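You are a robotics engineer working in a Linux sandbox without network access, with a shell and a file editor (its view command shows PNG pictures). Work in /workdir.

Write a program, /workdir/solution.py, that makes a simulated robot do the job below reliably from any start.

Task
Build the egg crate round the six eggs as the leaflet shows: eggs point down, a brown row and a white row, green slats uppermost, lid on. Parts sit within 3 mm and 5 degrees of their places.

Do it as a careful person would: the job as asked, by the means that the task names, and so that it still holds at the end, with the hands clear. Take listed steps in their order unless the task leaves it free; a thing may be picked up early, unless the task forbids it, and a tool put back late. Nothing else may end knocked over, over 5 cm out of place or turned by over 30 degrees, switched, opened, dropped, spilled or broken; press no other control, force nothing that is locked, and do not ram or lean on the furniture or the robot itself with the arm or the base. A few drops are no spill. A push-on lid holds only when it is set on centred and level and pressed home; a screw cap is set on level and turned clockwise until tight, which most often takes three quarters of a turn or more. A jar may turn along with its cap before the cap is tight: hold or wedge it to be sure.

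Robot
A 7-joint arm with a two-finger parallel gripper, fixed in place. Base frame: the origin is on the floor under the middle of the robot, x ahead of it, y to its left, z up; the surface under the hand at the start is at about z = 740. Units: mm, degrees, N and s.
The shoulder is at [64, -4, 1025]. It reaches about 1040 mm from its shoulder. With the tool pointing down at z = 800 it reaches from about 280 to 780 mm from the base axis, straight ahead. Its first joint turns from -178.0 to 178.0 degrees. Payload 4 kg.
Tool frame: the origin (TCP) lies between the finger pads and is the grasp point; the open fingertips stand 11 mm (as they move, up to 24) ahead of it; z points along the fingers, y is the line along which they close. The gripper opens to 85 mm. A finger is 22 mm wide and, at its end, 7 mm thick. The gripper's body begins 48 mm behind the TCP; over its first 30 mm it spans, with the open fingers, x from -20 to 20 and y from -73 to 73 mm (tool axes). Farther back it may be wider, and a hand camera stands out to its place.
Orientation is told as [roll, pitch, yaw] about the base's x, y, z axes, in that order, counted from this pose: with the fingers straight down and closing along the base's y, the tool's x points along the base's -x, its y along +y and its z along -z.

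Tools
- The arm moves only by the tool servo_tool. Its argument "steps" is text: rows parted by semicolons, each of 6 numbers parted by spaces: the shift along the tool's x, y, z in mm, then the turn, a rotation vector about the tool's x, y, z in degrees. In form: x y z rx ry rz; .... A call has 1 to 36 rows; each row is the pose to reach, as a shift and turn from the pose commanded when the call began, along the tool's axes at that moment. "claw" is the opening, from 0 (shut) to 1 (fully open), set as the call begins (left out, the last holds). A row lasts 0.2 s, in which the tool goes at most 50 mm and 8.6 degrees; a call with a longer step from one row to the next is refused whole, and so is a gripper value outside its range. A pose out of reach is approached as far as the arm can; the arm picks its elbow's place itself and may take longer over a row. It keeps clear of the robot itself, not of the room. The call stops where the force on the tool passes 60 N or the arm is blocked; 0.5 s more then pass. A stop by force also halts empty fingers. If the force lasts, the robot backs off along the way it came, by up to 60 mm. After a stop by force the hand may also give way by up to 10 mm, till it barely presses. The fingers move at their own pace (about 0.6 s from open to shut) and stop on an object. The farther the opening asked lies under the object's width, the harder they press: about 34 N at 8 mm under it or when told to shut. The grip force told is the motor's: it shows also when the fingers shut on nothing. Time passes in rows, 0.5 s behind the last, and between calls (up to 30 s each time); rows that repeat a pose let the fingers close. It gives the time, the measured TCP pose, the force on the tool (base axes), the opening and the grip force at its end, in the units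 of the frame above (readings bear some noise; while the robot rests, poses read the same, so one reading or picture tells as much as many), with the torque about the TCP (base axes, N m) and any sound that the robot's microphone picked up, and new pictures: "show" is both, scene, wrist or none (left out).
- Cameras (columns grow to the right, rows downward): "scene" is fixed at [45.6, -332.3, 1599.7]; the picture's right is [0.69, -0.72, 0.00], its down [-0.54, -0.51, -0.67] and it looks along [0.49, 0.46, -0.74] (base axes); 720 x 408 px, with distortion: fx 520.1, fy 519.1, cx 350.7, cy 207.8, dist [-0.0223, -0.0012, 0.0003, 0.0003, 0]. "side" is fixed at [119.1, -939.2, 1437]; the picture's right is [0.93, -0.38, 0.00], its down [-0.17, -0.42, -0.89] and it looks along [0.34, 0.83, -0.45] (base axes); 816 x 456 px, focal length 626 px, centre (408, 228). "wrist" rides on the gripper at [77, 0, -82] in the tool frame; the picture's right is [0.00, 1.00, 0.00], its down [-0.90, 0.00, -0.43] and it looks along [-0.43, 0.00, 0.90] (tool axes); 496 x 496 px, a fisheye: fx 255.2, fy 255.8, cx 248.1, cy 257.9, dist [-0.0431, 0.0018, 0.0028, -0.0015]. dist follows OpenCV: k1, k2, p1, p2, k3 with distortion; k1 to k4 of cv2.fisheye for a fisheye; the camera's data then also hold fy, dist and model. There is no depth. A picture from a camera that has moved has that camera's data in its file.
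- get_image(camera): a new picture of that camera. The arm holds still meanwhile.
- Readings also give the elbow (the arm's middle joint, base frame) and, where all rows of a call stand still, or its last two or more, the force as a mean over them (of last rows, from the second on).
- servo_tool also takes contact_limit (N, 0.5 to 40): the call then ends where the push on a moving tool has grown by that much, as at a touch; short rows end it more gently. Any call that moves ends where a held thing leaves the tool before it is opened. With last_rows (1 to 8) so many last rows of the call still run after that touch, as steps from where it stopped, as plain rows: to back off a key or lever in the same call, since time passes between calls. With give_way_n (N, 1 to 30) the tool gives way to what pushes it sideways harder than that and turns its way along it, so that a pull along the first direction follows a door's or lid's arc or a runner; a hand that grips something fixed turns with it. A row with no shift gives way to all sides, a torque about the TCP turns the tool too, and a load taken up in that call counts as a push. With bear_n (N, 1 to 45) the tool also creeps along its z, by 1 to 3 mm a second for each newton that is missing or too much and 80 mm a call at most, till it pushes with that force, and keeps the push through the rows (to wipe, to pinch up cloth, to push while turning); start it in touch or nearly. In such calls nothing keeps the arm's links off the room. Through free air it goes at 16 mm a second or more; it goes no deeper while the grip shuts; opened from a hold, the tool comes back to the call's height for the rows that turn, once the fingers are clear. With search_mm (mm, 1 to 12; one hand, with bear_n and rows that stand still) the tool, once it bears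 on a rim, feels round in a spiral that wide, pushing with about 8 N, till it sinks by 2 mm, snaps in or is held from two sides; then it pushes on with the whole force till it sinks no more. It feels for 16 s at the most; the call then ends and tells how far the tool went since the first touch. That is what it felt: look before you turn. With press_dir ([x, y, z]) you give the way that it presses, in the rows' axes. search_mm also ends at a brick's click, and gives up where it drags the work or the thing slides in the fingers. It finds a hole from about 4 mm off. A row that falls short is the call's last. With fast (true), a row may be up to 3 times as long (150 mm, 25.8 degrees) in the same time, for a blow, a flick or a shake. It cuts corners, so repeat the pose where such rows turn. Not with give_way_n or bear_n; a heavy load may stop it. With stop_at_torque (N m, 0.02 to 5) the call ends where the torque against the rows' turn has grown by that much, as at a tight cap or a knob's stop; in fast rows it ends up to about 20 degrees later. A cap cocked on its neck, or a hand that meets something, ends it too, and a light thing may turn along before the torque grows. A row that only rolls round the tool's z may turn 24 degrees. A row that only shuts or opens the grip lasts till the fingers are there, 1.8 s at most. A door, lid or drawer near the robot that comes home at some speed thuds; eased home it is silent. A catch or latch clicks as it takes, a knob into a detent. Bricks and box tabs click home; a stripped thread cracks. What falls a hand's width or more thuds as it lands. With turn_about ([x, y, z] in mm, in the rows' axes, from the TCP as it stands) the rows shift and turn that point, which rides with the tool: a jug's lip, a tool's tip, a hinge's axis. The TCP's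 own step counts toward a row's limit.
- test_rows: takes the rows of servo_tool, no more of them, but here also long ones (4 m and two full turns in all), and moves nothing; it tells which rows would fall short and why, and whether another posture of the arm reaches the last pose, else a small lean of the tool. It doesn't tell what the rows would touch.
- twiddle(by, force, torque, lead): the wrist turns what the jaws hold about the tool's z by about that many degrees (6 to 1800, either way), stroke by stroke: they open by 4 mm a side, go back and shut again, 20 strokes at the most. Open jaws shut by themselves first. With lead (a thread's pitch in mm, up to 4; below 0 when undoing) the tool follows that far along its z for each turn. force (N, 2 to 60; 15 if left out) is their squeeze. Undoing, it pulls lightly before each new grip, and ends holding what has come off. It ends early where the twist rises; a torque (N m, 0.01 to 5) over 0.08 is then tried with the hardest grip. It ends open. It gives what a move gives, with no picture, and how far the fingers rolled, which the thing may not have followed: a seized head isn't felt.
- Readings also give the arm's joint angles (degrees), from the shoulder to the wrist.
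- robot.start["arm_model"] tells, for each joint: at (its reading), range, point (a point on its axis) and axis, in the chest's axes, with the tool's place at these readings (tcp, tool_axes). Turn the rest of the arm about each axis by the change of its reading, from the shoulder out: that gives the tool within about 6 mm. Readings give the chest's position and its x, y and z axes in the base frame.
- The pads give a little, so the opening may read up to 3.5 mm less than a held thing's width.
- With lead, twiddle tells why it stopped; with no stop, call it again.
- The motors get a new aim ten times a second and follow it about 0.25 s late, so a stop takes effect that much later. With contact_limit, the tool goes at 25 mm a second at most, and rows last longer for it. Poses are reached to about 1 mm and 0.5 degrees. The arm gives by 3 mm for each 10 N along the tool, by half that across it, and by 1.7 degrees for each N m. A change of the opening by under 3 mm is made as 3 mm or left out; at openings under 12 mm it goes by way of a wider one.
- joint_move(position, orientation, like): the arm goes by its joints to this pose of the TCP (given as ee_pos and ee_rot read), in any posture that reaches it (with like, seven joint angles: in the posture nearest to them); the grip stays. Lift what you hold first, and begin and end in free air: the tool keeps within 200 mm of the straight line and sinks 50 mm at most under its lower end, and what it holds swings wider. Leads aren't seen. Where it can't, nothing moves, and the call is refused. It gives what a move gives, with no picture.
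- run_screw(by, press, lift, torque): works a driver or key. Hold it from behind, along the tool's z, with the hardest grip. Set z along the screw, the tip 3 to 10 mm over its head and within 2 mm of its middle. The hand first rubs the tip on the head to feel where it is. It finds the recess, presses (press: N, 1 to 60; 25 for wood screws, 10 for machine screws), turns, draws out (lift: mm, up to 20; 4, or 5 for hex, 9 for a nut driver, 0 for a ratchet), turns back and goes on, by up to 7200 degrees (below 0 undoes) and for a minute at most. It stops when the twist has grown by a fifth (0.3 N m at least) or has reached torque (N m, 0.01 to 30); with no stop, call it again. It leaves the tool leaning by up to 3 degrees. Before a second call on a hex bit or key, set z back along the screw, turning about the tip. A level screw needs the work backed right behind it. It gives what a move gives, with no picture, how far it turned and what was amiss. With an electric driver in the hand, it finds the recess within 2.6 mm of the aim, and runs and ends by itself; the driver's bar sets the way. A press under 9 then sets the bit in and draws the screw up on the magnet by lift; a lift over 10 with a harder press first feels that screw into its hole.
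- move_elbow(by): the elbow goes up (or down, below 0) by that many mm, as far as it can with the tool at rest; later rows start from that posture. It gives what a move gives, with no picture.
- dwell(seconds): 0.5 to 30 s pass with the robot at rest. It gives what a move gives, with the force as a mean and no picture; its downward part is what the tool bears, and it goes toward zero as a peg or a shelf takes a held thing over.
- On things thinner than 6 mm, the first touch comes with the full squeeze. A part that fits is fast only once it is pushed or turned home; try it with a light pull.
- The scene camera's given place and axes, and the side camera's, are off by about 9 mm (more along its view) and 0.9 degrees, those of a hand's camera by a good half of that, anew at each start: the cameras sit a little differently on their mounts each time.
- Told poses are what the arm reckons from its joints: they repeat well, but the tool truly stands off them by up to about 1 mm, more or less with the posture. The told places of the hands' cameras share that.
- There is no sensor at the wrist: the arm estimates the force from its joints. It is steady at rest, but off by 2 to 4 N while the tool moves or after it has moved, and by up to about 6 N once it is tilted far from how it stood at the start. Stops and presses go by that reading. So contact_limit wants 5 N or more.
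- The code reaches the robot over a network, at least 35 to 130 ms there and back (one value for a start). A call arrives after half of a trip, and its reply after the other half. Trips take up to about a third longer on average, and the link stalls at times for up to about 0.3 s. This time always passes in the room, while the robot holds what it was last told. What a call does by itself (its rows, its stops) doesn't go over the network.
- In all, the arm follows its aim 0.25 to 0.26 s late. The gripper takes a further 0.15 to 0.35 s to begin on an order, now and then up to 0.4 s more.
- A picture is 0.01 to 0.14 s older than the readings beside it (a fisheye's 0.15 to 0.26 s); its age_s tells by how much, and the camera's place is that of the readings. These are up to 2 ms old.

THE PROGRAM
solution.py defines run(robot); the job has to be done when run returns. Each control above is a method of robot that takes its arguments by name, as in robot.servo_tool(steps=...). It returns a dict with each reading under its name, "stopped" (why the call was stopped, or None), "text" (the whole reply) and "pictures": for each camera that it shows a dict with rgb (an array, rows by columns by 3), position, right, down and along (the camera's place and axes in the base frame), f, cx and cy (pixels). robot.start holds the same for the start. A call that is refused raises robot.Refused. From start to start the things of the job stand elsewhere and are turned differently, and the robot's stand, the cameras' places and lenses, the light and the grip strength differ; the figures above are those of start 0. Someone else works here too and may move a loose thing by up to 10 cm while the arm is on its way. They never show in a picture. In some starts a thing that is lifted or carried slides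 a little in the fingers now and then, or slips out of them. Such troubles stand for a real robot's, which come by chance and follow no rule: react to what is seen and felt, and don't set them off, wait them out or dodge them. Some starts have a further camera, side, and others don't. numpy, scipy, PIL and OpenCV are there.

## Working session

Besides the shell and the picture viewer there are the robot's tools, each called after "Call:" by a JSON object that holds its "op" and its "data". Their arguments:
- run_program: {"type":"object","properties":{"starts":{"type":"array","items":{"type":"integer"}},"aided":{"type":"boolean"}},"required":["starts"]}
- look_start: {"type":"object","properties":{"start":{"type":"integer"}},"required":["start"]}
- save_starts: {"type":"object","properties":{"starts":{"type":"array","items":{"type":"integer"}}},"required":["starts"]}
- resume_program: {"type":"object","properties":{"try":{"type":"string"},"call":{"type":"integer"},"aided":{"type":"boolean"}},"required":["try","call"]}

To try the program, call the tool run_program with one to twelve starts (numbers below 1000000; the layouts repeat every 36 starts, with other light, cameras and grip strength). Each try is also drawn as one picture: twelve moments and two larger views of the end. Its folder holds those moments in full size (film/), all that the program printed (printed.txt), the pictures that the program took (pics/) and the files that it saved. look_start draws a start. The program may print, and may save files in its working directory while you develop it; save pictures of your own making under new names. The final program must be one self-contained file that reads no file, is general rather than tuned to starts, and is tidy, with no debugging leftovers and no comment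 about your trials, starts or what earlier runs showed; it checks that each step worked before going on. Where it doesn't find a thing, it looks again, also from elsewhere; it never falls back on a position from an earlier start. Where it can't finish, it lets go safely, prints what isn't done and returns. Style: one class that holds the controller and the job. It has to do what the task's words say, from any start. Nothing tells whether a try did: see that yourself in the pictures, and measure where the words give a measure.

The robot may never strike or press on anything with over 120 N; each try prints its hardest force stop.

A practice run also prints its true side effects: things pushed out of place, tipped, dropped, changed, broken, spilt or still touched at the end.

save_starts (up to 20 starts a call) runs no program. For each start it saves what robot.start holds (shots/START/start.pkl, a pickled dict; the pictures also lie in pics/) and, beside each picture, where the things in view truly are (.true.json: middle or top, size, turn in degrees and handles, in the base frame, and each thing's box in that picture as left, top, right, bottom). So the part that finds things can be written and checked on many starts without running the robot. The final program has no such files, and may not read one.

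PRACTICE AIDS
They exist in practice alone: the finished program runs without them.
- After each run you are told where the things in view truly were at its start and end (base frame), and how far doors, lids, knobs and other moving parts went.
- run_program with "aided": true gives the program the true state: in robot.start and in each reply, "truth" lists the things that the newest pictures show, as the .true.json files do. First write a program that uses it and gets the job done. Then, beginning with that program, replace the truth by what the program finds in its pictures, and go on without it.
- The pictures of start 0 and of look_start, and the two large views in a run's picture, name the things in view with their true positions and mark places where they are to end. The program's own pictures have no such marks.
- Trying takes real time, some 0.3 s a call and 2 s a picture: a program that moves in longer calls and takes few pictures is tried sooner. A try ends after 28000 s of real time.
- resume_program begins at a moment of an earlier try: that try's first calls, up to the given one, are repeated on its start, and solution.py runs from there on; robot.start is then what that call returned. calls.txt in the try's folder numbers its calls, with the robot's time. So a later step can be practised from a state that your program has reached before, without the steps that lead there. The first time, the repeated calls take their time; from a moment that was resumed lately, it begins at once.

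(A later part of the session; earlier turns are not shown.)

```bash
cd /workdir && sed -n 420,832p src/c_job.py
```

```text
            self.grip(opening)
        thing.pose = shift(*way) @ thing.pose
        self.withdraw()

    def draw_frame_near(self):
        """Slides the frame toward the robot by a post, if the arm would not reach over its far side."""
        far = self.frame.pose @ shift(0, 60, 100) @ grip_pose(0, 15, 15, 6)
        if stretch(far) > REACH - 5:
            way = turn(z=bearing(far))[:2, 0] * (REACH - 15 - stretch(far))
            self.slide(self.frame, shift(88, -60) @ grip_pose(0, POST_TOP - 14, 0, 20), 34, way)

    def draw_rack_near(self, rack):
        """Slides a rack a little toward the robot by the nearest part in it."""
        first = min(self.members(rack)[1:], key=lambda part: part.pose[1, 3])
        grip = self.choose_grip(first)
        if grip is None:
            raise RuntimeError(f'the {rack.name} is out of reach')
        self.slide(rack, inv(rack.pose) @ self.pick_pose(first, *grip), 18, -38 * rack.pose[:2, 1])

    def draw_lid_near(self):
        """Slides the lid under a fingertip to the table's near side and along it, until its handle is within reach."""
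        lid = self.lid
        x, y = lid.pose[:2, 3]
        path = [(u - x, 10) for u in np.arange(x - 20, 365, -10)]
        turning = path[-1] if path else (0, 0)
        path += [(turning[0], v) for v in range(0, -200, -10)]
        goal = next((way for way in path if self.choose_lid_grip(shift(*way) @ lid.pose, 15)), path[-1])
        yaw = bearing(lid.pose) + 180 - heading(lid.pose)
        inside = 1 / np.abs(turn(z=yaw)[:2, 0] / [87, 59]).max()
        touches = [turn(z=yaw) @ grip_pose(inside, LID_THICKNESS + 11 * np.sin(np.radians(lean)), lean, 0)
                   for lean in range(15, 65, 5)]
        touch = next((t for t in touches if stretch(shift(z=45) @ lid.pose @ t) < REACH - 10), touches[-1])
        dbg('SLIDE lid', goal, lid.pose[:3, 3], heading(lid.pose), np.degrees(np.arccos(-touch[2, 2])))
        self.hover(lid, lambda: shift(z=45) @ lid.pose @ touch, claw=0)
        pressed = shift(z=-5) @ lid.pose @ touch
        self.creep(pressed)
        dbg('  pressed', step_between(pressed, self.tool()), self.reply['ft_force'])
        if goal[1] < 10:
            self.creep(shift(*turning) @ pressed, row=10)
        self.creep(shift(*goal) @ pressed, row=10)
        dbg('  dragged', step_between(self.aim, self.tool()), self.reply['ft_force'])
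        lid.pose = shift(*goal) @ lid.pose
        self.withdraw()
        self.locate(lid)

    # ------------------------------------------------------------ setting things in

    def tool_at(self, place, height):
        """The tool pose that holds the held thing this high over its place in the frame."""
        return self.frame.pose @ shift(z=height) @ place @ inv(self.held.pose)

    def height_over(self, place):
        return (self.where(self.held) - self.frame.pose @ place)[2, 3]

    def wiggle(self, centre, radius):
        """Slides the held thing round a spiral and back to its middle, so that it finds its way in."""
        angles = np.radians(36 * np.arange(1, 26))
        radii = radius * np.minimum(0.4 + angles / (3 * np.pi), 1)
        self.send([shift(r * np.cos(a), r * np.sin(a)) @ centre for r, a in zip(radii, angles)] + [centre] * 2)

    def work_in(self, place, rim):
        """Lowers the held thing past a rim in short steps, wiggling it wherever it bears on something."""
        height, end, radii = rim + 1.5, rim - 7, [1.0, 1.6, 2.4, 3.2]
        self.move(self.tool_at(place, height))
        while True:
            goal = max(height - 4, end)
            self.creep(self.tool_at(place, goal))
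            height = self.height_over(place)
            dbg('work', round(goal, 1), 'at', step_between(self.frame.pose @ shift(z=goal) @ place, self.where(self.held)), 'F', self.reply['ft_force'], self.reply['torque'])
            if height - goal > 1.2:
                if not radii:
                    raise RuntimeError('it does not go in')
                self.wiggle(self.tool_at(place, height - 2), radii.pop(0))
                height = self.height_over(place)
                dbg('wiggled', height)
            elif goal == end:
                return

    def feel_height(self, place, rim):
        """Rests the held slat on the posts, beside its slots. That levels it and tells how far it has slid down."""
        beside = place @ shift(y=6.5)
        self.move(self.tool_at(beside, self.height_over(place)))
        self.creep(self.tool_at(beside, rim - 2.5), contact_limit=10)
        dbg('FELT', self.held.name, self.height_over(place) - rim, self.reply['ft_force'])
        self.put(self.held, shift(z=rim - self.height_over(place)) @ self.where(self.held))
        self.withdraw(8)

    def thread_in(self, place, rim):
        """Dips one end of the held slat into its slot, draws it home lengthwise, and brings the other end down.

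        The end that passes the rim feels for its slot from side to side, while the other end keeps still.
        """
        length = 2 * self.held.model.high[:, 0].max()

        def pose(along, first, second):
            side, height = np.add(first, second) / 2
            swing, slope = np.degrees(np.subtract(second, first) / length)
            return self.tool_at(place @ shift(along, side, height) @ turn(y=-slope, z=swing), rim)

        rows = np.arange(37)
        feel = np.c_[np.minimum(2.5, rows[::-1] / 3) * np.sin(np.radians(45 * rows)), np.linspace(2.5, -4.5, 37)]
        self.move(pose(1.5, feel[0], (0, 6)))
        self.send([pose(1.5, end, (0, 6)) for end in feel] + [pose(-0.6, feel[-1], end) for end in feel])

    def lower(self, place, height, slack=4):
        """Lowers the held thing to this height over its place, or till it stands."""
        for _ in range(3):
            self.creep(self.tool_at(place, height), contact_limit=12)
            dbg('down', step_between(self.frame.pose @ place, self.where(self.held)), self.reply['ft_force'])
            if self.height_over(place) < max(height, 0) + slack:
                return
            dbg('CAUGHT', self.held.name, self.height_over(place))
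            self.wiggle(self.tool_at(place, self.height_over(place) - 1), 0.8)
        raise RuntimeError('it does not go down')

    def check_grip(self, view):
        """Measures how the held thing sits in the fingers. Of a slat or divider, later views tell where it ends."""
        thing = self.held
        self.held_views.append(view)
        if thing.model is EGG or thing is self.lid or len(self.held_views) == 1:
            looseness, spreads = (SLID, WIDE) if thing is self.lid else (IN_HAND, NARROW)
            found = self.measure(thing, [view], looseness, spreads=spreads)
            if found.share < 0.15:
                raise RuntimeError('it does not sit in the fingers as it should')
            self.put(thing, found.pose, view.tool)
        else:
            offset = end_offset(self.held_views, thing, inv(self.mount) @ thing.pose)
            dbg('END', thing.name, offset)
            thing.pose = thing.pose @ shift(offset)

    def sight(self, place, height):
        """Holds the thing over its place and measures both in one picture."""
        self.check_grip(self.hover(self.frame, lambda: self.tool_at(place, height)))

    def peer(self, thing, point, gamma=1.0):
        """Rises clear of the frame or the tray and takes a picture with the camera straight over one of its points."""
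        high = shift(z=self.table + 125 - self.aim[2, 3]) @ self.aim
        way = carry(thing.pose, point) - (high @ self.mount)[:3, 3]
        self.move(within_reach(high), within_reach(shift(*way[:2]) @ high), pace=25)
        view = self.look(gamma)
        if self.refit(thing, view) is None:
            raise RuntimeError(f'the {thing.name} is not where it stood')
        return view

    def leave(self, opening):
        """Lets go of the thing at its place. It counts as fallen until it has been seen there."""
        thing = self.held
        self.release(opening)
        thing.parent, thing.pose, thing.fallen = self.frame, thing.place, True

    def tick_off(self, thing):
        thing.parent, thing.pose, thing.fallen, thing.done = self.frame, thing.place, False, True

    def put_back(self):
        """Sets the held thing on a free spot of the table, or in its nest; upright, if the grip allows it."""
        thing, grip, opening = self.held, inv(self.held.pose), self.held_width + 10
        upright, _, lying = self.rests(thing)
        others = self.others(thing)
        goals = sorted(upright + lying, key=lambda goal: strain(goal @ grip))
        usable = (goal for goal in sorted(goals, key=lambda goal: tilt(goal) > 45)
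                  if self.usable(goal @ grip, opening, others))
        goal = next(usable, goals[0])
        self.put_down(goal, opening)
        if tilt(goal) < 45:
            thing.parent, thing.pose = thing.home if thing.model is EGG else (None, self.level(thing.pose))
            thing.fallen = False

    # ------------------------------------------------------------ dividers and slats

    def pick_pose(self, part, lean, roll, along):
        """The tool pose for gripping a part that stands, tipped sideways by roll."""
        tipped = self.where(part) @ shift(z=4) @ turn(x=roll) @ shift(z=-4)
        return tipped @ grip_pose(along, part.top - 11, lean, part.width)

    def choose_grip(self, part):
        """The mildest lean, roll and place along the part with which the arm reaches it."""
        rolls = (0, 4, 8) if part.parent else (0,)
        grips = [(lean, roll, part.along) for roll in rolls for lean in range(15, part.steepest + 1, 5)]
        grips += [(lean, roll, part.model.high[:, 0].max() - 35) for roll in rolls for lean in range(15, 46, 5)]
        return next((grip for grip in grips if stretch(shift(z=45) @ self.pick_pose(part, *grip)) < REACH - 1), None)

    def take(self, part):
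        """Takes a part that stands in its rack or on the table. Returns whether the grip is fit for setting it in."""
        rack = part.parent
        if not rack and heading(part.pose) > 0:
            part.pose = part.pose @ turn(z=180)
        if rack and self.choose_grip(part) is None:
            self.draw_rack_near(rack)
        if self.choose_grip(part) is None:
            raise RuntimeError('it is out of reach')
        lean, roll, along = grip = self.choose_grip(part)
        dbg('GRIP', part.name, grip)

        def above():
            return shift(z=40) @ self.pick_pose(part, *grip)

        if rack:
            view = self.hover(rack, above, claw=18 / FULL_OPENING)
            found = self.measure(part, [view], IN_SLOT)
        else:
            self.travel(above(), claw=18 / FULL_OPENING)
            found = self.measure(part, [self.look()], ON_TABLE, tone=None)
        if found.share > 0.4:
            self.put(part, found.pose)
        elif rack and self.measure(part, [view], ASKEW, spreads=WIDE).share < 0.4:
            part.fallen = True
            raise RuntimeError('it is not where it stood')
        pick = self.pick_pose(part, *grip)
        self.put(part, pick @ inv(grip_pose(along, part.top - 11, lean, part.width)))
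        up = self.where(part)[:3, 2]
        self.move(shift(*15 * up) @ pick)
        self.seize(part, pick, part.width)
        self.move(shift(*14 * up) @ pick, shift(*14 * up) @ shift(z=31) @ pick, pace=15)
        self.check_grip(self.look())
        return along == part.along

    def check_part(self, part):
        """Makes sure, in a picture from the side, that a part sits at its place."""
        part.fallen = True
        inward = 1 if inv(part.place)[1, 3] > 0 else -1
        view = self.peer(self.frame, carry(part.place, [-20, 70 * inward, 0]))
        found = self.measure(part, [view], SET_IN, self.frame.pose @ part.place, WIDE)
        dbg('LEFT', part.name, found.change, found.share, found.count); dbg_truth(self, view)
        if found.share < 0.35 or norm(found.change[:2]) > 2.8 or found.change[2] > 4:
            raise RuntimeError('it does not sit at its place')
        self.tick_off(part)

    def set_part(self, part):
        if part.parent is self.frame:
            return self.check_part(part)
        if not self.take(part):
            self.put_back()
            self.take(part)
        place = part.place
        rim = part.rim - place[2, 3]
        self.sight(place, 100 - place[2, 3])
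        if part.rim == POST_TOP:
            self.feel_height(place, rim)
        self.sight(place, rim + 8)
        (self.thread_in if part.rim == POST_TOP else self.work_in)(place, rim)
        self.lower(place, part.gap or -2, 2.5 if part.gap else 4)
        self.leave(12)
        self.check_part(part)

    # ------------------------------------------------------------ eggs

    def egg_grip(self, egg):
        """The grip, and the egg's pose at its place, for fingers that close along a diagonal of the cell.

        The hand leans no more than reach demands, and never toward a post.
        """
        x, y = egg.place[:2, 3]
        places = [shift(x, y, EGG_FOOT) @ turn(z=facing) for facing in (-135, -45, 45, 135)]
        places = [p for p in places if x == 0 or (p[0, 0] * x < 0 and p[1, 0] * y < 0)]
        for lean in range(0, 31, 6):
            slant = np.sin(np.radians(lean))
            grip = shift(z=EGG_WAIST) @ DOWN @ turn(y=lean) @ shift(z=6 - 11 * slant - tip_length(egg.width))
            place = min(places, key=lambda p: stretch(self.frame.pose @ p @ grip))
            if max(stretch(shift(z=65) @ self.facing_robot(egg) @ grip),
                   stretch(shift(z=95) @ self.frame.pose @ place @ grip)) < REACH - 3:
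                dbg('GRIP', egg.name, lean, heading(place))
                return grip, place
        raise RuntimeError('it is out of reach')

    def facing_robot(self, egg):
        pose = shift(*self.where(egg)[:3, 3])
        return pose @ turn(z=bearing(pose) + 180)

    def take_egg(self, egg):
        """Grips an egg gently by its waist and lifts it out of its nest."""
        if tilt(egg.pose) > 3:
            self.right_egg(egg)
        grip, egg.place = self.egg_grip(egg)
        view = self.hover(self.tray, lambda: shift(z=45) @ self.facing_robot(egg) @ grip, claw=58 / FULL_OPENING)
        found = self.measure(egg, [view], (2, 2, 0.2, 0.01, 0.01, 0.01))
        if found.share < 0.35:
            egg.fallen = True
            raise RuntimeError('it is not in its nest')
        self.put(egg, found.pose)
        self.put(egg, self.facing_robot(egg))
        pick = self.where(egg) @ grip
        self.move(shift(z=20) @ pick)
        self.seize(egg, pick, egg.width)
        self.move(shift(z=65) @ pick, pace=15)
        self.check_grip(self.look())

    def check_egg(self, egg):
        """Measures an egg in its cell or nest from straight above. Returns how far it leans."""
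        seat = egg.place if egg.parent is self.frame else egg.home[1]
        egg.fallen = True
        rise = 6.5 * np.sin(np.radians(tilt(egg.pose))) ** 2
        egg.pose = shift(*carry(seat, [0, 0, EGG_PIVOT + rise]) - carry(egg.pose, [0, 0, EGG_PIVOT])) @ egg.pose
        view = self.peer(egg.parent, seat[:3, 3], LINEAR)
        found = self.measure(egg, [view], LEANING)
        if found.share < 0.5 or norm(found.change[3:]) > 6:
            wide = self.measure(egg, [view], LEANING, spreads=WIDE)
            found = max(found, self.measure(egg, [view], LEANING, wide.pose), key=lambda f: f.share)
        dbg('LEFT', egg.name, np.r_[found.change[:3], step_between(egg.parent.pose @ seat, found.pose)[3:]], '|%.1f|' % tilt(found.pose), found.share, found.count); dbg_truth(self, view)
        if found.share < 0.35:
            raise RuntimeError('it does not sit in its hole')
        self.put(egg, found.pose)
        egg.fallen = False
        return tilt(found.pose)

    def roll_egg(self, egg, rotation):
        """Rolls an egg in its hole by a rotation vector, under the tips of the shut fingers."""
        grip, place = self.egg_grip(egg)
        touch = (self.frame.pose @ place if egg.parent is self.frame else self.facing_robot(egg)) @ grip
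        start = self.where(egg)
        shell = carry(start, egg_shell()[0])
        top = shell[(shell @ touch[:3, 2]).argmin()]
        touch[:3, 3] = top - tip_length(0) * touch[:3, 2]
        pivot = shift(*carry(start, [0, 0, EGG_PIVOT]))
        roll = pivot @ turn(*rotation) @ inv(pivot)
        way = shift(*carry(roll, top) - top)
        self.travel(shift(z=35) @ touch, claw=0)
        self.move(touch @ shift(z=-5))
        self.creep(touch @ shift(z=2.5), row=1.5)
        # How far the arm gives tells how hard it presses.
        give = step_between(self.tool(), self.aim)[2]
        self.creep(self.aim @ shift(z=min(2 - give, 1.5)))
        dbg('  on top', step_between(touch, self.tool()), self.reply['ft_force'], give)
        self.creep(way @ self.aim, row=1)
        dbg('  rolled', way[:3, 3], self.reply['ft_force'])
        self.creep(way @ touch @ shift(z=-5), row=1.5)
        self.put(egg, roll @ start)

    def right_egg(self, egg):
        """Rolls an egg upright if it leans. Returns whether it did lean."""
        for strokes in range(9):
            lean = self.check_egg(egg)
            if lean < 1.7 + 0.2 * strokes:
                return strokes > 0
            axis = np.cross(self.where(egg)[:3, 2], [0, 0, 1])
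            dbg('ROLL', egg.name, lean)
            self.roll_egg(egg, min(lean, 15) * axis / norm(axis))
        raise RuntimeError('it does not stay upright')

    def set_egg(self, egg):
        """Presses an egg lightly into its cell, unless it is there, and rights it. Returns whether it leant."""
        egg.done = False
        if egg.parent is not self.frame:
            self.take_egg(egg)
            self.sight(egg.place, 95)
            self.sight(egg.place, 35)
            self.move(self.tool_at(egg.place, 12))
            self.lower(egg.place, -2.5, slack=8)
            self.leave(egg.width + 7)
        leant = self.right_egg(egg)
        egg.done = True
        return leant

    # ------------------------------------------------------------ the lid

    def lid_grip(self, lean, skew, along):
        return shift(along) @ turn(z=skew) @ grip_pose(0, 10 + 11 * np.sin(np.radians(lean)), lean, self.lid.width)

    def choose_lid_grip(self, pose, margin=5):
        """The mildest lean, skew and place along the handle with which the arm reaches a lid at this pose."""
        grips = sorted(product(range(15, 36, 5), range(-25, 26, 5), (0, 10)), key=lambda grip: np.abs(grip).sum())
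        lifted = shift(z=50) @ pose
        return next((grip for grip in grips if stretch(lifted @ self.lid_grip(*grip)) < REACH - margin), None)

    def take_lid(self):
        """Lifts the lid by its handle; fingers that come askew turn it as they shut."""
        lid = self.lid
        lid.pose = min(lid.pose, lid.pose @ turn(z=180), key=lambda pose: stretch(pose @ self.lid_grip(30, 0, 0)))
        if self.choose_lid_grip(lid.pose) is None:
            self.draw_lid_near()
        if self.choose_lid_grip(lid.pose) is None:
            raise RuntimeError('it is still out of reach')
        lean, skew, along = self.choose_lid_grip(lid.pose)
        dbg('GRIP lid', lean, skew, along)
        grip = self.lid_grip(lean, skew, along)
        self.hover(lid, lambda: shift(z=50) @ lid.pose @ grip, claw=50 / FULL_OPENING)
        pick = lid.pose @ grip
        self.move(shift(z=28) @ pick)
        lid.pose = pick @ inv(self.lid_grip(lean, 0, along))
        self.seize(lid, pick, lid.width)
        self.move(shift(z=50) @ pick, pace=15)
        self.check_grip(self.look())

    def set_lid(self, lid):
        if lid.parent is self.frame:
            return self.press_lid()
        self.take_lid()
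        self.sight(lid.place @ shift(x=130), 45)
        self.move(self.tool_at(lid.place, 32))
        self.check_grip(self.look())
        self.work_in(lid.place, PEG_TOP - LID_SEAT)
        self.lower(lid.place, -2, slack=8)
        self.leave(lid.width + 14)
        self.withdraw(30)
        self.press_lid()

    def press_lid(self):
        """Presses on the handle with the shut fingers; their height tells whether the lid is home."""
        lid = self.lid
        top = self.frame.pose @ lid.place @ grip_pose(0, HANDLE_TOP, 0, 0)
        lid.fallen = True
        self.travel(shift(z=30) @ top, claw=0)
        self.move(shift(z=15) @ top)
        self.creep(shift(z=-12) @ top)
        proud = (self.tool() - top)[2, 3]
        dbg('pressed', step_between(top, self.tool()), self.reply['ft_force'])
        self.withdraw(60)
        view = self.watch(self.frame, 330)
        found = self.measure(lid, [view], SET_IN, self.frame.pose @ lid.place, WIDE)
        dbg('LEFT', lid.name, found.change, found.share, found.count); dbg_truth(self, view)
        if abs(proud) > 3 or found.share < 0.5:
            raise RuntimeError('it does not sit at its place')
        self.tick_off(lid)
```

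```bash
cd /workdir && cat src/c_lost.py src/d_end.py src/z_dev.py x15.py
```

```text
    # ------------------------------------------------------------ finding what has fallen

    def views_round(self, spot):
        """Three pictures of a spot. The hand stays over the table and in front of the leaflet."""
        over = shift(min(spot[0], 740), np.clip(spot[1], -170, 740), self.table)
        yaw = bearing(over)
        leans = sorted(range(0, 60, 5), key=lambda lean: abs(lean - 20 - (spot[0] - over[0, 3]) / 10))
        views = []
        for offset in (-95, -110, 250), (-5, 0, 250), (-95, 110, 250):
            poses = [self.viewpoint(carry(over @ turn(z=yaw), offset), 0, yaw - 180, lean) for lean in leans]
            self.travel(within_reach(min(poses, key=lambda pose: norm((within_reach(pose) - pose)[:3, 3]))))
            views.append(self.look())
        return views

    def mask_known(self, thing, views):
        """Masks in the views the leaflet, the table's near edge and all edges that belong to other things."""
        others = self.others(thing)
        for view in views:
            camera = inv(view.tool @ self.mount)
            spots = table_points(view, inv(camera), self.table, 4)
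            covered = hidden(spots.reshape(-1, 3), inv(camera)[:3, 3], [(LEAFLET, self.leaflet.pose)])
            free = ~covered.reshape(spots.shape[:2]) & (carry(inv(self.leaflet.pose), spots)[..., 1] > -TABLE_DEPTH)
            view.mask = cv2.resize(cv2.erode(free.astype(np.uint8), None), view.mask.shape[::-1])
            solids = [(model, camera @ pose) for model, pose in others]
            tracks = [edge_tracks(view, egg_outline(inv(pose)[:3, 3]) if model is EGG else model, pose,
                                  [solid for solid in solids if solid[1] is not pose], 1) for model, pose in solids]
            for pixel in np.concatenate([track.pixels for track in tracks]):
                cv2.circle(view.mask, np.rint(pixel).astype(int).tolist(), 2, 0, -1)
        return views

    def egg_guesses(self, egg, shots, spot, span):
        line = np.linspace(-span, span, 101)
        points = np.array(list(product(spot[0] + line, spot[1] + line, self.table + np.array([22, 38, 56]))))
        likeness = egg_likeness(shots, points, egg.colour)
        for other in self.eggs:
            likeness[(other is not egg) & (norm(points - carry(self.where(other), [0, 0, EGG_WAIST])) < 36)] = 0
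        dbg('  blob', points[likeness.argmax()], likeness.max())
        return [shift(*point) @ shift(z=-EGG_MIDDLE) for point in apart(points[np.argsort(-likeness)], 45, 4)]

    def lid_guesses(self, shots, spot, span):
        """The lid is told by its handle, the thickest green thing that is not in the frame or on the leaflet."""
        line = np.linspace(-span - 40, span + 40, 81 if span < 200 else 141)
        points = np.array(list(product(spot[0] + line, spot[1] + line, self.table + np.arange(10, 140, 6))))
        points = points[greenness(shots, points.reshape(len(line), -1, 3)).ravel() > 0]
        for thing, size in (self.frame, [102, 74, PEG_TOP]), (self.leaflet, [230, 150, 300]):
            middle = thing.pose @ shift(y=140 * (thing is self.leaflet))
            points = points[(abs(carry(inv(middle), points)) > size).any(1)]
        crowd = KDTree(points).query_ball_point(points, 50, return_length=True)
        guesses = []
        for middle in apart(points[np.argsort(-crowd)], 70, 3):
            handle = points[norm(points - middle) < 75]
            x, y, z = np.linalg.svd(handle - handle.mean(0), full_matrices=False)[2][0]
            pose = shift(*handle.mean(0)) @ turn(z=np.degrees(np.arctan2(y, x))) @ turn(y=-np.degrees(np.arcsin(z)))
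            guesses += [pose @ turn(x=roll) @ shift(z=-18) for roll in range(-50, 51, 10)]
        dbg('  handle', len(points), [g[:3, 3] for g in guesses[5::11]])
        return guesses

    def part_guesses(self, part, shots, spot, span):
        signed, near = GREEN if GREEN in part.model.tone else LIGHT, span < 200
        sweeps = [(signed, (0,), 2), (signed, (50, -50, 90), 3), (FAINT, (0, 90), 3)]
        heights, pitches = (range(2, 100, 6), (0, 7, -7, 15, -15, 23, -23)) if near else (range(2, 40, 6), (0,))
        ranked = []
        for tone, rolls, cell in sweeps if near else sweeps[1:]:
            attitudes = [shift(z=z) @ turn(y=pitch) @ turn(x=roll) @ shift(z=-part.pivot)
                         for z, pitch, roll in product(heights, pitches, rolls)]
            attitudes = [pose for pose in attitudes if carry(pose, part.model.points)[:, 2].min() > -4]
            models = [tipped(part.model, pose, tone) for pose in attitudes]
            found = search(shots, models, shift(*spot[:2], self.table), span, 90, cell)
            dbg('  sweep', sorted([round(float(f.score), 2) for f in found])[::-1][:20:3])
            ranked.append([found[i].pose @ attitudes[i] for i in np.argsort([-f.score for f in found])[:6]])
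        return list(chain(*zip(*ranked)))

    def guesses(self, thing, views, spot, span):
        """Poses round a spot, likeliest first, at which the views show something like the thing."""
        shots = [(view, view.tool @ self.mount, [(view.hand, view.tool)]) for view in views]
        if thing is self.lid:
            return self.lid_guesses(shots, spot, span)
        return (self.egg_guesses if thing.model is EGG else self.part_guesses)(thing, shots, spot, span)

    def fit_fallen(self, thing, views, guesses):
        """The best fit, free in all directions, from these guesses, each also turned over."""
        def best(poses, count, spreads=WIDE, looseness=FALLEN_EGG if thing.model is EGG else FALLEN):
            fits = [self.measure(thing, views, looseness, pose, spreads, tone) for pose in poses for tone in tones]
            return sorted(fits, key=lambda found: -found.share * found.count / (found.count + 100))[:count]

        tones = (SHELL,) if thing.model is EGG else (ANY, FAINT)
        if thing.model is EGG:
            turns = [turn(z=yaw) @ turn(y=lean) for lean in (45, 100) for yaw in range(0, 360, 60)]
            turns += [turn(), turn(y=180)]
        else:
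            turns = [shift(z=edge) @ turn(x=roll) @ shift(z=-edge)
                     for edge, roll in [(0, 0), *product((-14, 0, 14), (25, -25) if thing is not self.lid else ())]]
        fits = best(guesses, 3)
        fits = best([turned(thing, found.pose, rotation) for found in fits for rotation in turns], 4)
        for count in (2, 1):
            fits = best([found.pose for found in fits], count, NARROW)
        found = fits[0]
        if thing.model is EGG or thing is self.lid:
            return found
        slid = best([found.pose @ shift(x) for x in range(-42, 43, 3)], 2, (1.5,), FIXED)
        found = best([other.pose for other in slid + [found]], 1, NARROW)[0]
        middle = carry(found.pose, [0, 0, thing.pivot])
        if abs(found.pose[2, 1]) > 0.96 and abs(found.pose[2, 0]) < 0.05 and middle[2] < self.table + 7:
            flat = self.level(shift(*middle) @ turn(z=heading(found.pose)), thing.width / 2) @ turn(x=90)
            found = best([flat @ shift(z=-thing.pivot)], 1, NARROW, FLAT)[0]
        # Only notches tell which way up a part is; in doubt it has not turned over.
        ways_up = sorted([found.pose, turned(thing, found.pose, turn(x=180))], key=tilt)
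        upright, over = (best([pose], 1, (1,), FIXED)[0] for pose in ways_up)
        dbg('  ways up', upright.share, over.share, tilt(upright.pose))
        return over if thing.notched and over.share > upright.share + 0.025 * upright.pose[2, 2] else upright

    def search_round(self, thing, spot, likely):
        """Looks for a thing round a spot and at some likely poses. Returns its pose, or None."""
        views = self.mask_known(thing, self.views_round(spot))
        dbg_drop(self, thing, views)
        found = self.fit_fallen(thing, views, likely)
        for pose in [pose for pose in likely if tilt(pose) < 2]:
            upright = self.measure(thing, views, LEANING if thing.model is EGG else IN_SLOT, pose, tone=FAINT)
            if upright.count > 40 and upright.share > max(0.65, found.share - 0.06):
                dbg_found(self, thing, upright, views)
                return upright.pose
        if found.share < 0.65 or not any(matches(thing, found.pose, pose) for pose in likely):
            found = self.fit_fallen(thing, views, [found.pose] + self.guesses(thing, views, spot, 110))
        if found.share > 0.35 and norm(found.pose[:2, 3] - spot[:2]) > 80:
            found = self.fit_fallen(thing, self.mask_known(thing, self.views_round(found.pose[:3, 3])), [found.pose])
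        dbg_found(self, thing, found, views)
        return found.pose if found.share > 0.48 and found.count > 40 else None

    def search_everywhere(self, thing):
        for x in (476, 580, 390):
            guesses = self.guesses(thing, self.mask_known(thing, self.overview(x)), TABLE_MIDDLE, TABLE_SPAN)
            for spot in apart(np.array([guess[:3, 3] for guess in guesses]), 100, 3):
                pose = self.search_round(thing, spot, [min(guesses, key=lambda guess: norm(guess[:3, 3] - spot))])
                if pose is not None:
                    return pose
        raise RuntimeError('it is not to be seen')

    def refind(self, thing):
        """Finds a thing that may have fallen. It no longer counts as fallen if it stands as it should somewhere."""
        last = self.where(thing)
        stands = [(parent, pose) for parent, pose in ((self.frame, thing.place), thing.home) if parent]
        pose = self.search_round(thing, last[:3, 3], [last] + [parent.pose @ pose for parent, pose in stands])
        pose = self.search_everywhere(thing) if pose is None else pose
        thing.parent, thing.pose = None, pose
        for parent, place in stands:
            if matches(thing, pose, parent.pose @ place):
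                thing.parent, thing.fallen = parent, False
                thing.pose = inv(parent.pose) @ pose if thing.model is EGG else place
        if thing.fallen and thing.model is not EGG and matches(thing, pose, self.level(pose)):
            thing.pose = self.level(pose) @ turn(z=180 * (heading(pose) > 0))
            thing.fallen = thing is not self.lid and not self.easy_to_take(thing, thing.pose)
        dbg('FOUND at', thing.parent and thing.parent.name, thing.fallen)

    # ------------------------------------------------------------ setting right what has fallen

    def in_the_way(self, tool, opening, solids):
        """Whether the open hand would meet the table or a solid on its way to this pose."""
        hand = hand_model(round(opening))
        near = tool @ shift(z=-APPROACH)
        poses = [tool, tool @ shift(z=-APPROACH / 2)] + [shift(z=z) @ near for z in (0, 20, 45)]
        solids = [solid for solid in solids if norm(solid[1][:2, 3] - tool[:2, 3]) < 380]
        return (carry(tool, corners(hand))[:, 2].min() < self.table - 1.5
                or any(meet(hand, model, inv(pose) @ place) for pose in poses for model, place in solids))

    def usable(self, tool, opening, solids):
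        """Whether the open hand can come to this pose, and has not failed there before."""
        return (strain(tool) < 1 and all(norm(step_between(other, tool)) > 12 for other in self.failed)
                and not self.in_the_way(tool, opening, solids))

    def easy_to_take(self, part, pose):
        pick = pose @ grip_pose(part.along, part.top - 11, 15, part.width)
        return strain(pick) < 1.05 and not self.in_the_way(pick, 18, self.others(part))

    def rests(self, thing):
        """Where a thing can be set down: poses upright, on end and lying. Eggs go to their nests."""
        yaws = [turn(z=yaw) for yaw in range(0, 360, 30)]
        if thing.model is EGG:
            upright = [self.tray.pose @ thing.home[1] @ yaw for yaw in yaws]
            return upright, [], [turned(thing, pose, turn(y=lean)) for pose in upright for lean in (90, -90)]
        taken = np.concatenate([carry(pose, model.points) for model, pose in self.others(thing)])
        spots = [shift(x, y, self.table) for x in (360, 400, 440) for y in range(-100, 560, 80)]
        room = [norm((taken - spot[:3, 3])[:, :2]).min() for spot in spots]
        spots = [spot for spot, r in zip(spots, room) if r > min(130, max(room) - 10)][-8:]
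        upright = [spot @ yaw for spot in spots for yaw in yaws]

        def tipped_over(height, *rotations):
            return [shift(z=height) @ pose @ r @ shift(z=-thing.pivot) for pose in upright for r in rotations]

        def handy(pose):
            across = pose @ turn(z=180 * (heading(pose) > 0))
            return abs(heading(across) + 90) < 35 and strain(across @ grip_pose(0, 15, 15, 6)) < 0.93

        on_end = tipped_over(thing.model.high[:, 0].max(), turn(y=90), turn(y=-90))
        return list(filter(handy, upright)), on_end, tipped_over(9, turn(x=90), turn(x=-90))

    def ways(self, thing, pose, goals):
        """Grips and goals, easiest first, for bringing a thing from a pose to one of the goals."""
        others = self.others(thing)
        grips = egg_grips(pose) if thing.model is EGG else part_grips(thing)
        grips = [(strain(pose @ grip.tool), grip) for grip in grips]
        ways = [(max(first, strain(goal @ grip.tool)), grip, goal)
                for first, grip in grips if first < 1 for goal in goals]
        for _, grip, goal in sorted((way for way in ways if way[0] < 1), key=lambda way: way[0] + way[1].drawback):
            if grip.free is None:
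                grip.free = self.usable(pose @ grip.tool, grip.opening, others + [(thing.model, pose)])
            if grip.free and self.usable(goal @ grip.tool, grip.opening, others):
                yield grip, goal

    def plan(self, thing):
        """The next grip and goal on the way to standing a thing upright.

        A part that lies flat can be gripped by its edges only. It is stood on end,
        where its faces are free; that needs a grip that is known to be square.
        """
        pose = thing.pose
        upright, on_end, lying = self.rests(thing)
        square = abs(pose[2, 1]) > 0.9999

        @lru_cache(None)
        def leads_on(goal):
            return next(self.ways(thing, np.array(goal), upright), None)

        ways = chain(self.ways(thing, pose, upright),
                     (way for way in self.ways(thing, pose, lying if thing.model is EGG else on_end)
                      if (square or not way[0].by_edges) and leads_on(tuple(map(tuple, way[1])))),
                     self.ways(thing, pose, lying))
        return next(ways, None)

    def plan_nudge(self, part):
        """A pose for a fingertip on a part, and the shortest way to slide it to where it can be gripped.

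        A part that leans is taken to come flat under the finger.
        """
        others = self.others(part)
        waist = part.model.points[abs(part.model.points[:, 0]) < 20]
        top = shift(*carry(part.pose, [0, 0, part.pivot])[:2], carry(part.pose, waist)[:, 2].max())
        flat = turned(part, part.pose, turn(x=wrap(90 - np.degrees(np.arctan2(*part.pose[2, 1:3])), 180)))
        flat = shift(z=top[2, 3] - carry(flat, waist)[:, 2].max()) @ flat
        tips = [grip_pose(-11 * (lean > 0), 11 * np.sin(np.radians(lean)), lean, 0) for lean in range(0, 61, 15)]
        touches = [top @ turn(z=heading(flat) + yaw) @ tip for tip in tips for yaw in (0, 180, 90, 270)]
        touches = [touch for touch in touches if self.usable(touch, 0, others)]
        upright, _, lying = self.rests(part)
        for distance, angle in product((10, 20, 35, 60, 100), (90, 270, 45, 135, 225, 315, 0, 180)):
            way = turn(z=heading(flat) + angle)[:3, 0] * distance
            path = [shift(*way * s) for s in np.linspace(1, 0, distance // 10, endpoint=False)]
            if any(meet(part.model, model, inv(shift(z=4) @ step @ flat) @ place)
                   for step in path for model, place in others):
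                continue
            touch = next((touch for touch in touches if self.usable(path[0] @ touch, 0, others)), None)
            if touch is not None and next(self.ways(part, path[0] @ flat, upright + lying), None):
                return touch, way * (1 + 4 / distance)
        raise RuntimeError('it cannot be gripped where it lies')

    def put_down(self, goal, opening):
        """Stands the held thing at the goal, eases off, lets it come to rest between the fingers and backs away."""
        put = goal @ inv(self.held.pose)
        self.failed.append(put)
        self.swoop(shift(z=15) @ put)
        self.failed.pop()
        self.creep(shift(z=-3 if self.held.model is EGG else -9) @ put, row=1.5, contact_limit=10)
        dbg('set down', step_between(put, self.tool()), self.reply['ft_force'])
        self.move(shift(z=(self.tool() - put)[2, 3]) @ put)
        dbg('eased', step_between(put, self.tool()), self.reply['ft_force'])
        self.held.fallen = True
        self.release(self.held_width + 3.5)
        self.send([self.aim] * 4)
        self.grip(opening)
        self.move(within_reach(self.aim @ shift(z=-APPROACH)), pace=15)

    def nudge(self, thing):
        touch, way = self.plan_nudge(thing)
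        dbg('NUDGE', way, 'tilt', np.degrees(np.arccos(-touch[2, 2])))
        self.swoop(shift(z=APPROACH) @ touch, claw=0)
        self.creep(shift(z=-4) @ touch, contact_limit=12)
        dbg('  pressed', step_between(touch, self.tool()), self.reply['ft_force'])
        self.creep(shift(*way) @ self.aim, row=5)
        dbg('  dragged', step_between(self.aim, self.tool()), self.reply['ft_force'])
        thing.pose = shift(*way) @ thing.pose
        self.withdraw()

    def regrip(self, thing, grip, goal):
        dbg_plan(self, thing, grip, goal)
        self.failed.append(thing.pose @ grip.tool)
        self.swoop(thing.pose @ grip.tool @ shift(z=-APPROACH), claw=grip.opening / FULL_OPENING)
        found = self.measure(thing, [self.look()], AS_FOUND, tone=FAINT)
        if found.share < 0.3 and found.count > 15:
            raise RuntimeError('it is not where it lay')
        thing.pose = found.pose
        self.move(thing.pose @ grip.tool @ shift(z=-APPROACH / 2))
        self.seize(thing, thing.pose @ grip.tool, grip.width, 3)
        self.put_down(goal, grip.opening)
        self.failed.pop()

    def set_right(self, thing):
        """Grips a fallen part or egg anew until it stands upright, on the table or in its nest."""
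        for _ in range(7):
            if thing.model is EGG:
                thing.pose = tilted_about_y(thing.pose)
            way = self.plan(thing)
            self.unwind()
            if way:
                self.regrip(thing, *way)
            elif thing.model is EGG:
                raise RuntimeError('it cannot be gripped where it lies')
            else:
                self.nudge(thing)
            if thing.model is EGG or abs(thing.pose[2, 0]) < 0.9:
                self.unwind()
                self.grip(0)
                if not way:
                    self.locate(thing.home[0])
                self.refind(thing)
            if not thing.fallen:
                return
        raise RuntimeError('it does not stay upright')

    # ------------------------------------------------------------ the whole job

    def clear_hand(self):
        if self.held:
            self.put_back()
        self.unwind()

    def recover(self, thing):
        """After a step that went wrong: frees the hand, finds what the step needs and stands it upright."""
        self.clear_hand()
        self.grip(0)
        if thing is not self.lid or self.frame.pose is None:
            self.locate(self.frame)
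        source = thing.home[0] or thing
        if not source.fallen:
            self.locate(source)
        if thing.fallen:
            self.refind(thing)
        if thing.fallen and thing is not self.lid:
            self.set_right(thing)

    @staticmethod
    def insist(action, tries):
        for _ in range(tries - 1):
            try:
                return action()
            except RuntimeError as trouble:
                dbg('TROUBLE again', trouble)
                print(f'Trying again, since {trouble}.')
        return action()

    def attempt(self, step, thing):
        """Brings a thing to its place, trying again when something goes wrong."""
        dbg('=====', thing.name, self.reply['time_s'])
        for _ in range(8):
            try:
                if thing.parent is not self.frame:
                    self.draw_frame_near()
                return step(thing)
            except RuntimeError as trouble:
                dbg('TROUBLE', thing.name, trouble, self.reply['time_s'], self.reply['ee_pos']); dbg_after(self, thing)
                print(f'The {thing.name}: {trouble}.')
                self.insist(lambda: self.recover(thing), 5)
        raise RuntimeError(f'the {thing.name} could not be set in')

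    def build(self):
        self.insist(self.survey, 3)
        for step, things in (self.set_part, self.dividers), (self.set_egg, 2 * self.eggs), (self.set_part, self.slats):
            for thing in things:
                self.attempt(step, thing)
        # A slight lean grows by itself, so the lid waits until a look at all eggs finds them still upright.
        for _ in range(6):
            if not any([self.attempt(self.set_egg, egg) for egg in self.eggs]):
                break
            self.reply = self.robot.dwell(seconds=30)
        self.attempt(self.set_lid, self.lid)

    def give_up(self, reason):
        """Puts down what is held, takes the hand away and tells what is not done."""
        missing = [t.name for t in self.dividers + self.eggs + self.slats + [self.lid] if not t.done]
        print(f'Stopped: {reason}. Not set in: {", ".join(missing)}.')
        dbg('FAILED', reason)
        try:
            self.insist(self.clear_hand, 3)
        except RuntimeError as trouble:
            print(f'The hand could not be cleared: {trouble}.')


def run(robot):
    job = EggCrate(robot)
    try:
        job.build()
        print('The crate is built and its lid is on.')
    except (RuntimeError, ValueError) as trouble:
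        job.give_up(trouble)


import pickle as _pk, os as _os
np.set_printoptions(suppress=True, linewidth=200, precision=2)
_log = open('dbg.txt', 'w'); _n = [0, 0, 0]
def dbg(*a, level=1):
    print(*[round(float(x), 2) if isinstance(x, (float, np.floating)) else x for x in a], file=_log, flush=True)
def dbg_call(job):
    _n[2] += 1
    r = job.reply
    if r['stopped']: dbg('STOPPED', r['stopped'], r['ee_pos'], r['ft_force'], r['grip_width'], 't', r['time_s'])
    for l in r['text'].split('\n'):
        if 'leant' in l or 'press of' in l and l != _n[3:4] and [l] != _n[3:4]: dbg('LEANT', l, r['ee_pos'], 't', r['time_s'])
        if 'press of' in l: _n[3:4] = [l]
        if 'sound' in l or 'hear' in l or 'microphone' in l: dbg('SOUND', l, 't', r['time_s'])
def dbg_view(job, view, reply):
    _n[0] += 1; view.n = _n[0]; view.rgb = reply['pictures']['wrist']['rgb']
    tr = view.truth = reply.get('truth')
    if tr and job.held is not None:
        m = job.held.model; c = carry(job.where(job.held, view.tool), [0, 0, m.high[:, 2].max() / 2])
        t = min(tr, key=lambda t: norm(np.array(t.get('centre', [0, 0, 0])) - c))
        dbg('  TRUTH', t['name'], 'off', (np.array(t['centre']) - c) @ job.where(job.held, view.tool)[:3, :3], 'tilt', t.get('tilt'), 'w', job.reply['grip_width'], 't', job.reply['time_s'])
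def dbg_fit(job, thing, shots, pose, r):
    if not _log: return
    dbg('  fit', _n[1] + 1, 'view', shots[0][0].n, thing.name, r.numbers, 'share %.2f/%d' % (r.share, r.count))
    if len(shots) > 1: return
    for view, model, camera, solids in shots:
        _n[1] += 1
        v = Record(**{k: x for k, x in vars(view).items() if k not in ('image', 'rgb', 'mask')})
        if not _os.path.exists('view%04d.png' % view.n): cv2.imwrite('view%04d.png' % view.n, view.rgb[..., ::-1])
        _pk.dump((thing.name, v, model, camera @ pose, [(Record(low=m.low, high=m.high), p) for m, p in solids], job.mount), open('fit%04d.pkl' % _n[1], 'wb'))
def dbg_truth(job, view):
    out = []
    for t in view.truth or []:
        c = carry(inv(job.frame.pose), t['centre'])
        if abs(c[0]) < 100 and abs(c[1]) < 72 and 'frame' not in t['name']: out.append('%s %.1f %.1f %.1f t%s' % (t['name'], *c, t.get('tilt')))
    if out: dbg('   IN', '; '.join(out))
def dbg_state(job, name, **more):
    _pk.dump(({k: v for k, v in vars(job).items() if k not in ('robot', 'views', 'reply')}, more), open(name, 'wb'))
def dbg_after(job, thing):
    for cam in ('scene',):
        r = job.robot.get_image(camera=cam)
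        for t in r.get('truth') or []:
            if t['name'].split()[-1] == thing.name.split()[-1]: dbg('   after', t['name'], t['centre'], t.get('yaw'), t.get('tilt'))
_drops = []
def dbg_drop(job, thing, views):
    _drops.append(0)
    vs = [Record(**{k: x for k, x in vars(v).items() if k != 'image'}) for v in views]
    dbg_state(job, 'drop%d.pkl' % len(_drops), views=vs, index=[i for i, t in enumerate(job.things) if t is thing][0], truth=[t for v in views for t in v.truth or []])
def dbg_found(job, thing, found, views):
    c = carry(found.pose, [0, 0, 28.2 if thing.model is EGG else 16 if thing is job.lid else thing.pivot])
    tr = [t for v in views for t in v.truth or [] if thing.name.split()[-1] in t['name'] and 'frame' not in t['name']]
    t = min(tr, key=lambda t: norm(c - t['centre'])) if tr else dict(centre=c * 0, tilt=None)
    dbg('FOUND', thing.name, 'drop%d' % len(_drops), '%.2f/%d' % (found.share, found.count), c.round(), 'tilt %.0f pitch %.0f' % (np.degrees(np.arccos(np.clip(found.pose[2, 2], -1, 1))), np.degrees(np.arcsin(np.clip(found.pose[2, 0], -1, 1)))), '| err', (c - t['centre']).round(1), 'tilt', t['tilt'], 't', job.reply['time_s'])
def dbg_plan(job, thing, grip, goal):
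    a, b = thing.pose @ grip.tool, goal @ grip.tool
    d = lambda p: '(yaw %.0f tilt %.0f cam %.1f strain %.2f)' % (tool_yaw(p), np.degrees(np.arccos(-p[2, 2])), p[2, 0], strain(p))
    dbg('PLAN', 'edges' if grip.by_edges else 'faces', 'w %.0f/%.0f' % (grip.width, grip.opening), d(a), '->', d(b), goal[:3, 3].round(), 'up', goal[2, :3].round(1), 't', job.reply['time_s'])


class EggDropper(EggCrate):
    def check_grip(self, view):
        t = self.held
        if not hasattr(t, 'dropped'):
            t.dropped = True
            a = self.rng.uniform(0, 6.28); r = self.rng.uniform(8, 26)
            self.move(shift(r * np.cos(a), r * np.sin(a), -self.rng.uniform(10, 40)) @ self.aim)
            t.pose, t.fallen, self.held = self.where(t), True, None
            dbg('DROP', t.name, t.pose[:3, 3].round(), self.reply['time_s'])
            self.send([self.aim] * 2, claw=(t.width + 5) / 85)
            raise RuntimeError('dropped')
        return super().check_grip(view)

    def build(self):
        self.insist(self.survey, 3)
        for thing in list(self.eggs):
            try:
                self.attempt(self.set_egg, thing); dbg('OK', thing.name, self.reply['time_s'])
            except RuntimeError as e:
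                dbg('FAILED', e); self.held = None; thing.parent = thing.pose = None; self.grip(50); self.withdraw()
                self.eggs[:] = [e for e in self.eggs if e is not thing]


def run(robot):
    j = EggDropper(robot); j.rng = np.random.default_rng(int(abs(robot.start['ee_pos'][0]) * 10) + 3)
    try: j.build()
    except Exception as e:
        import traceback; dbg('FAILED', traceback.format_exc())
```

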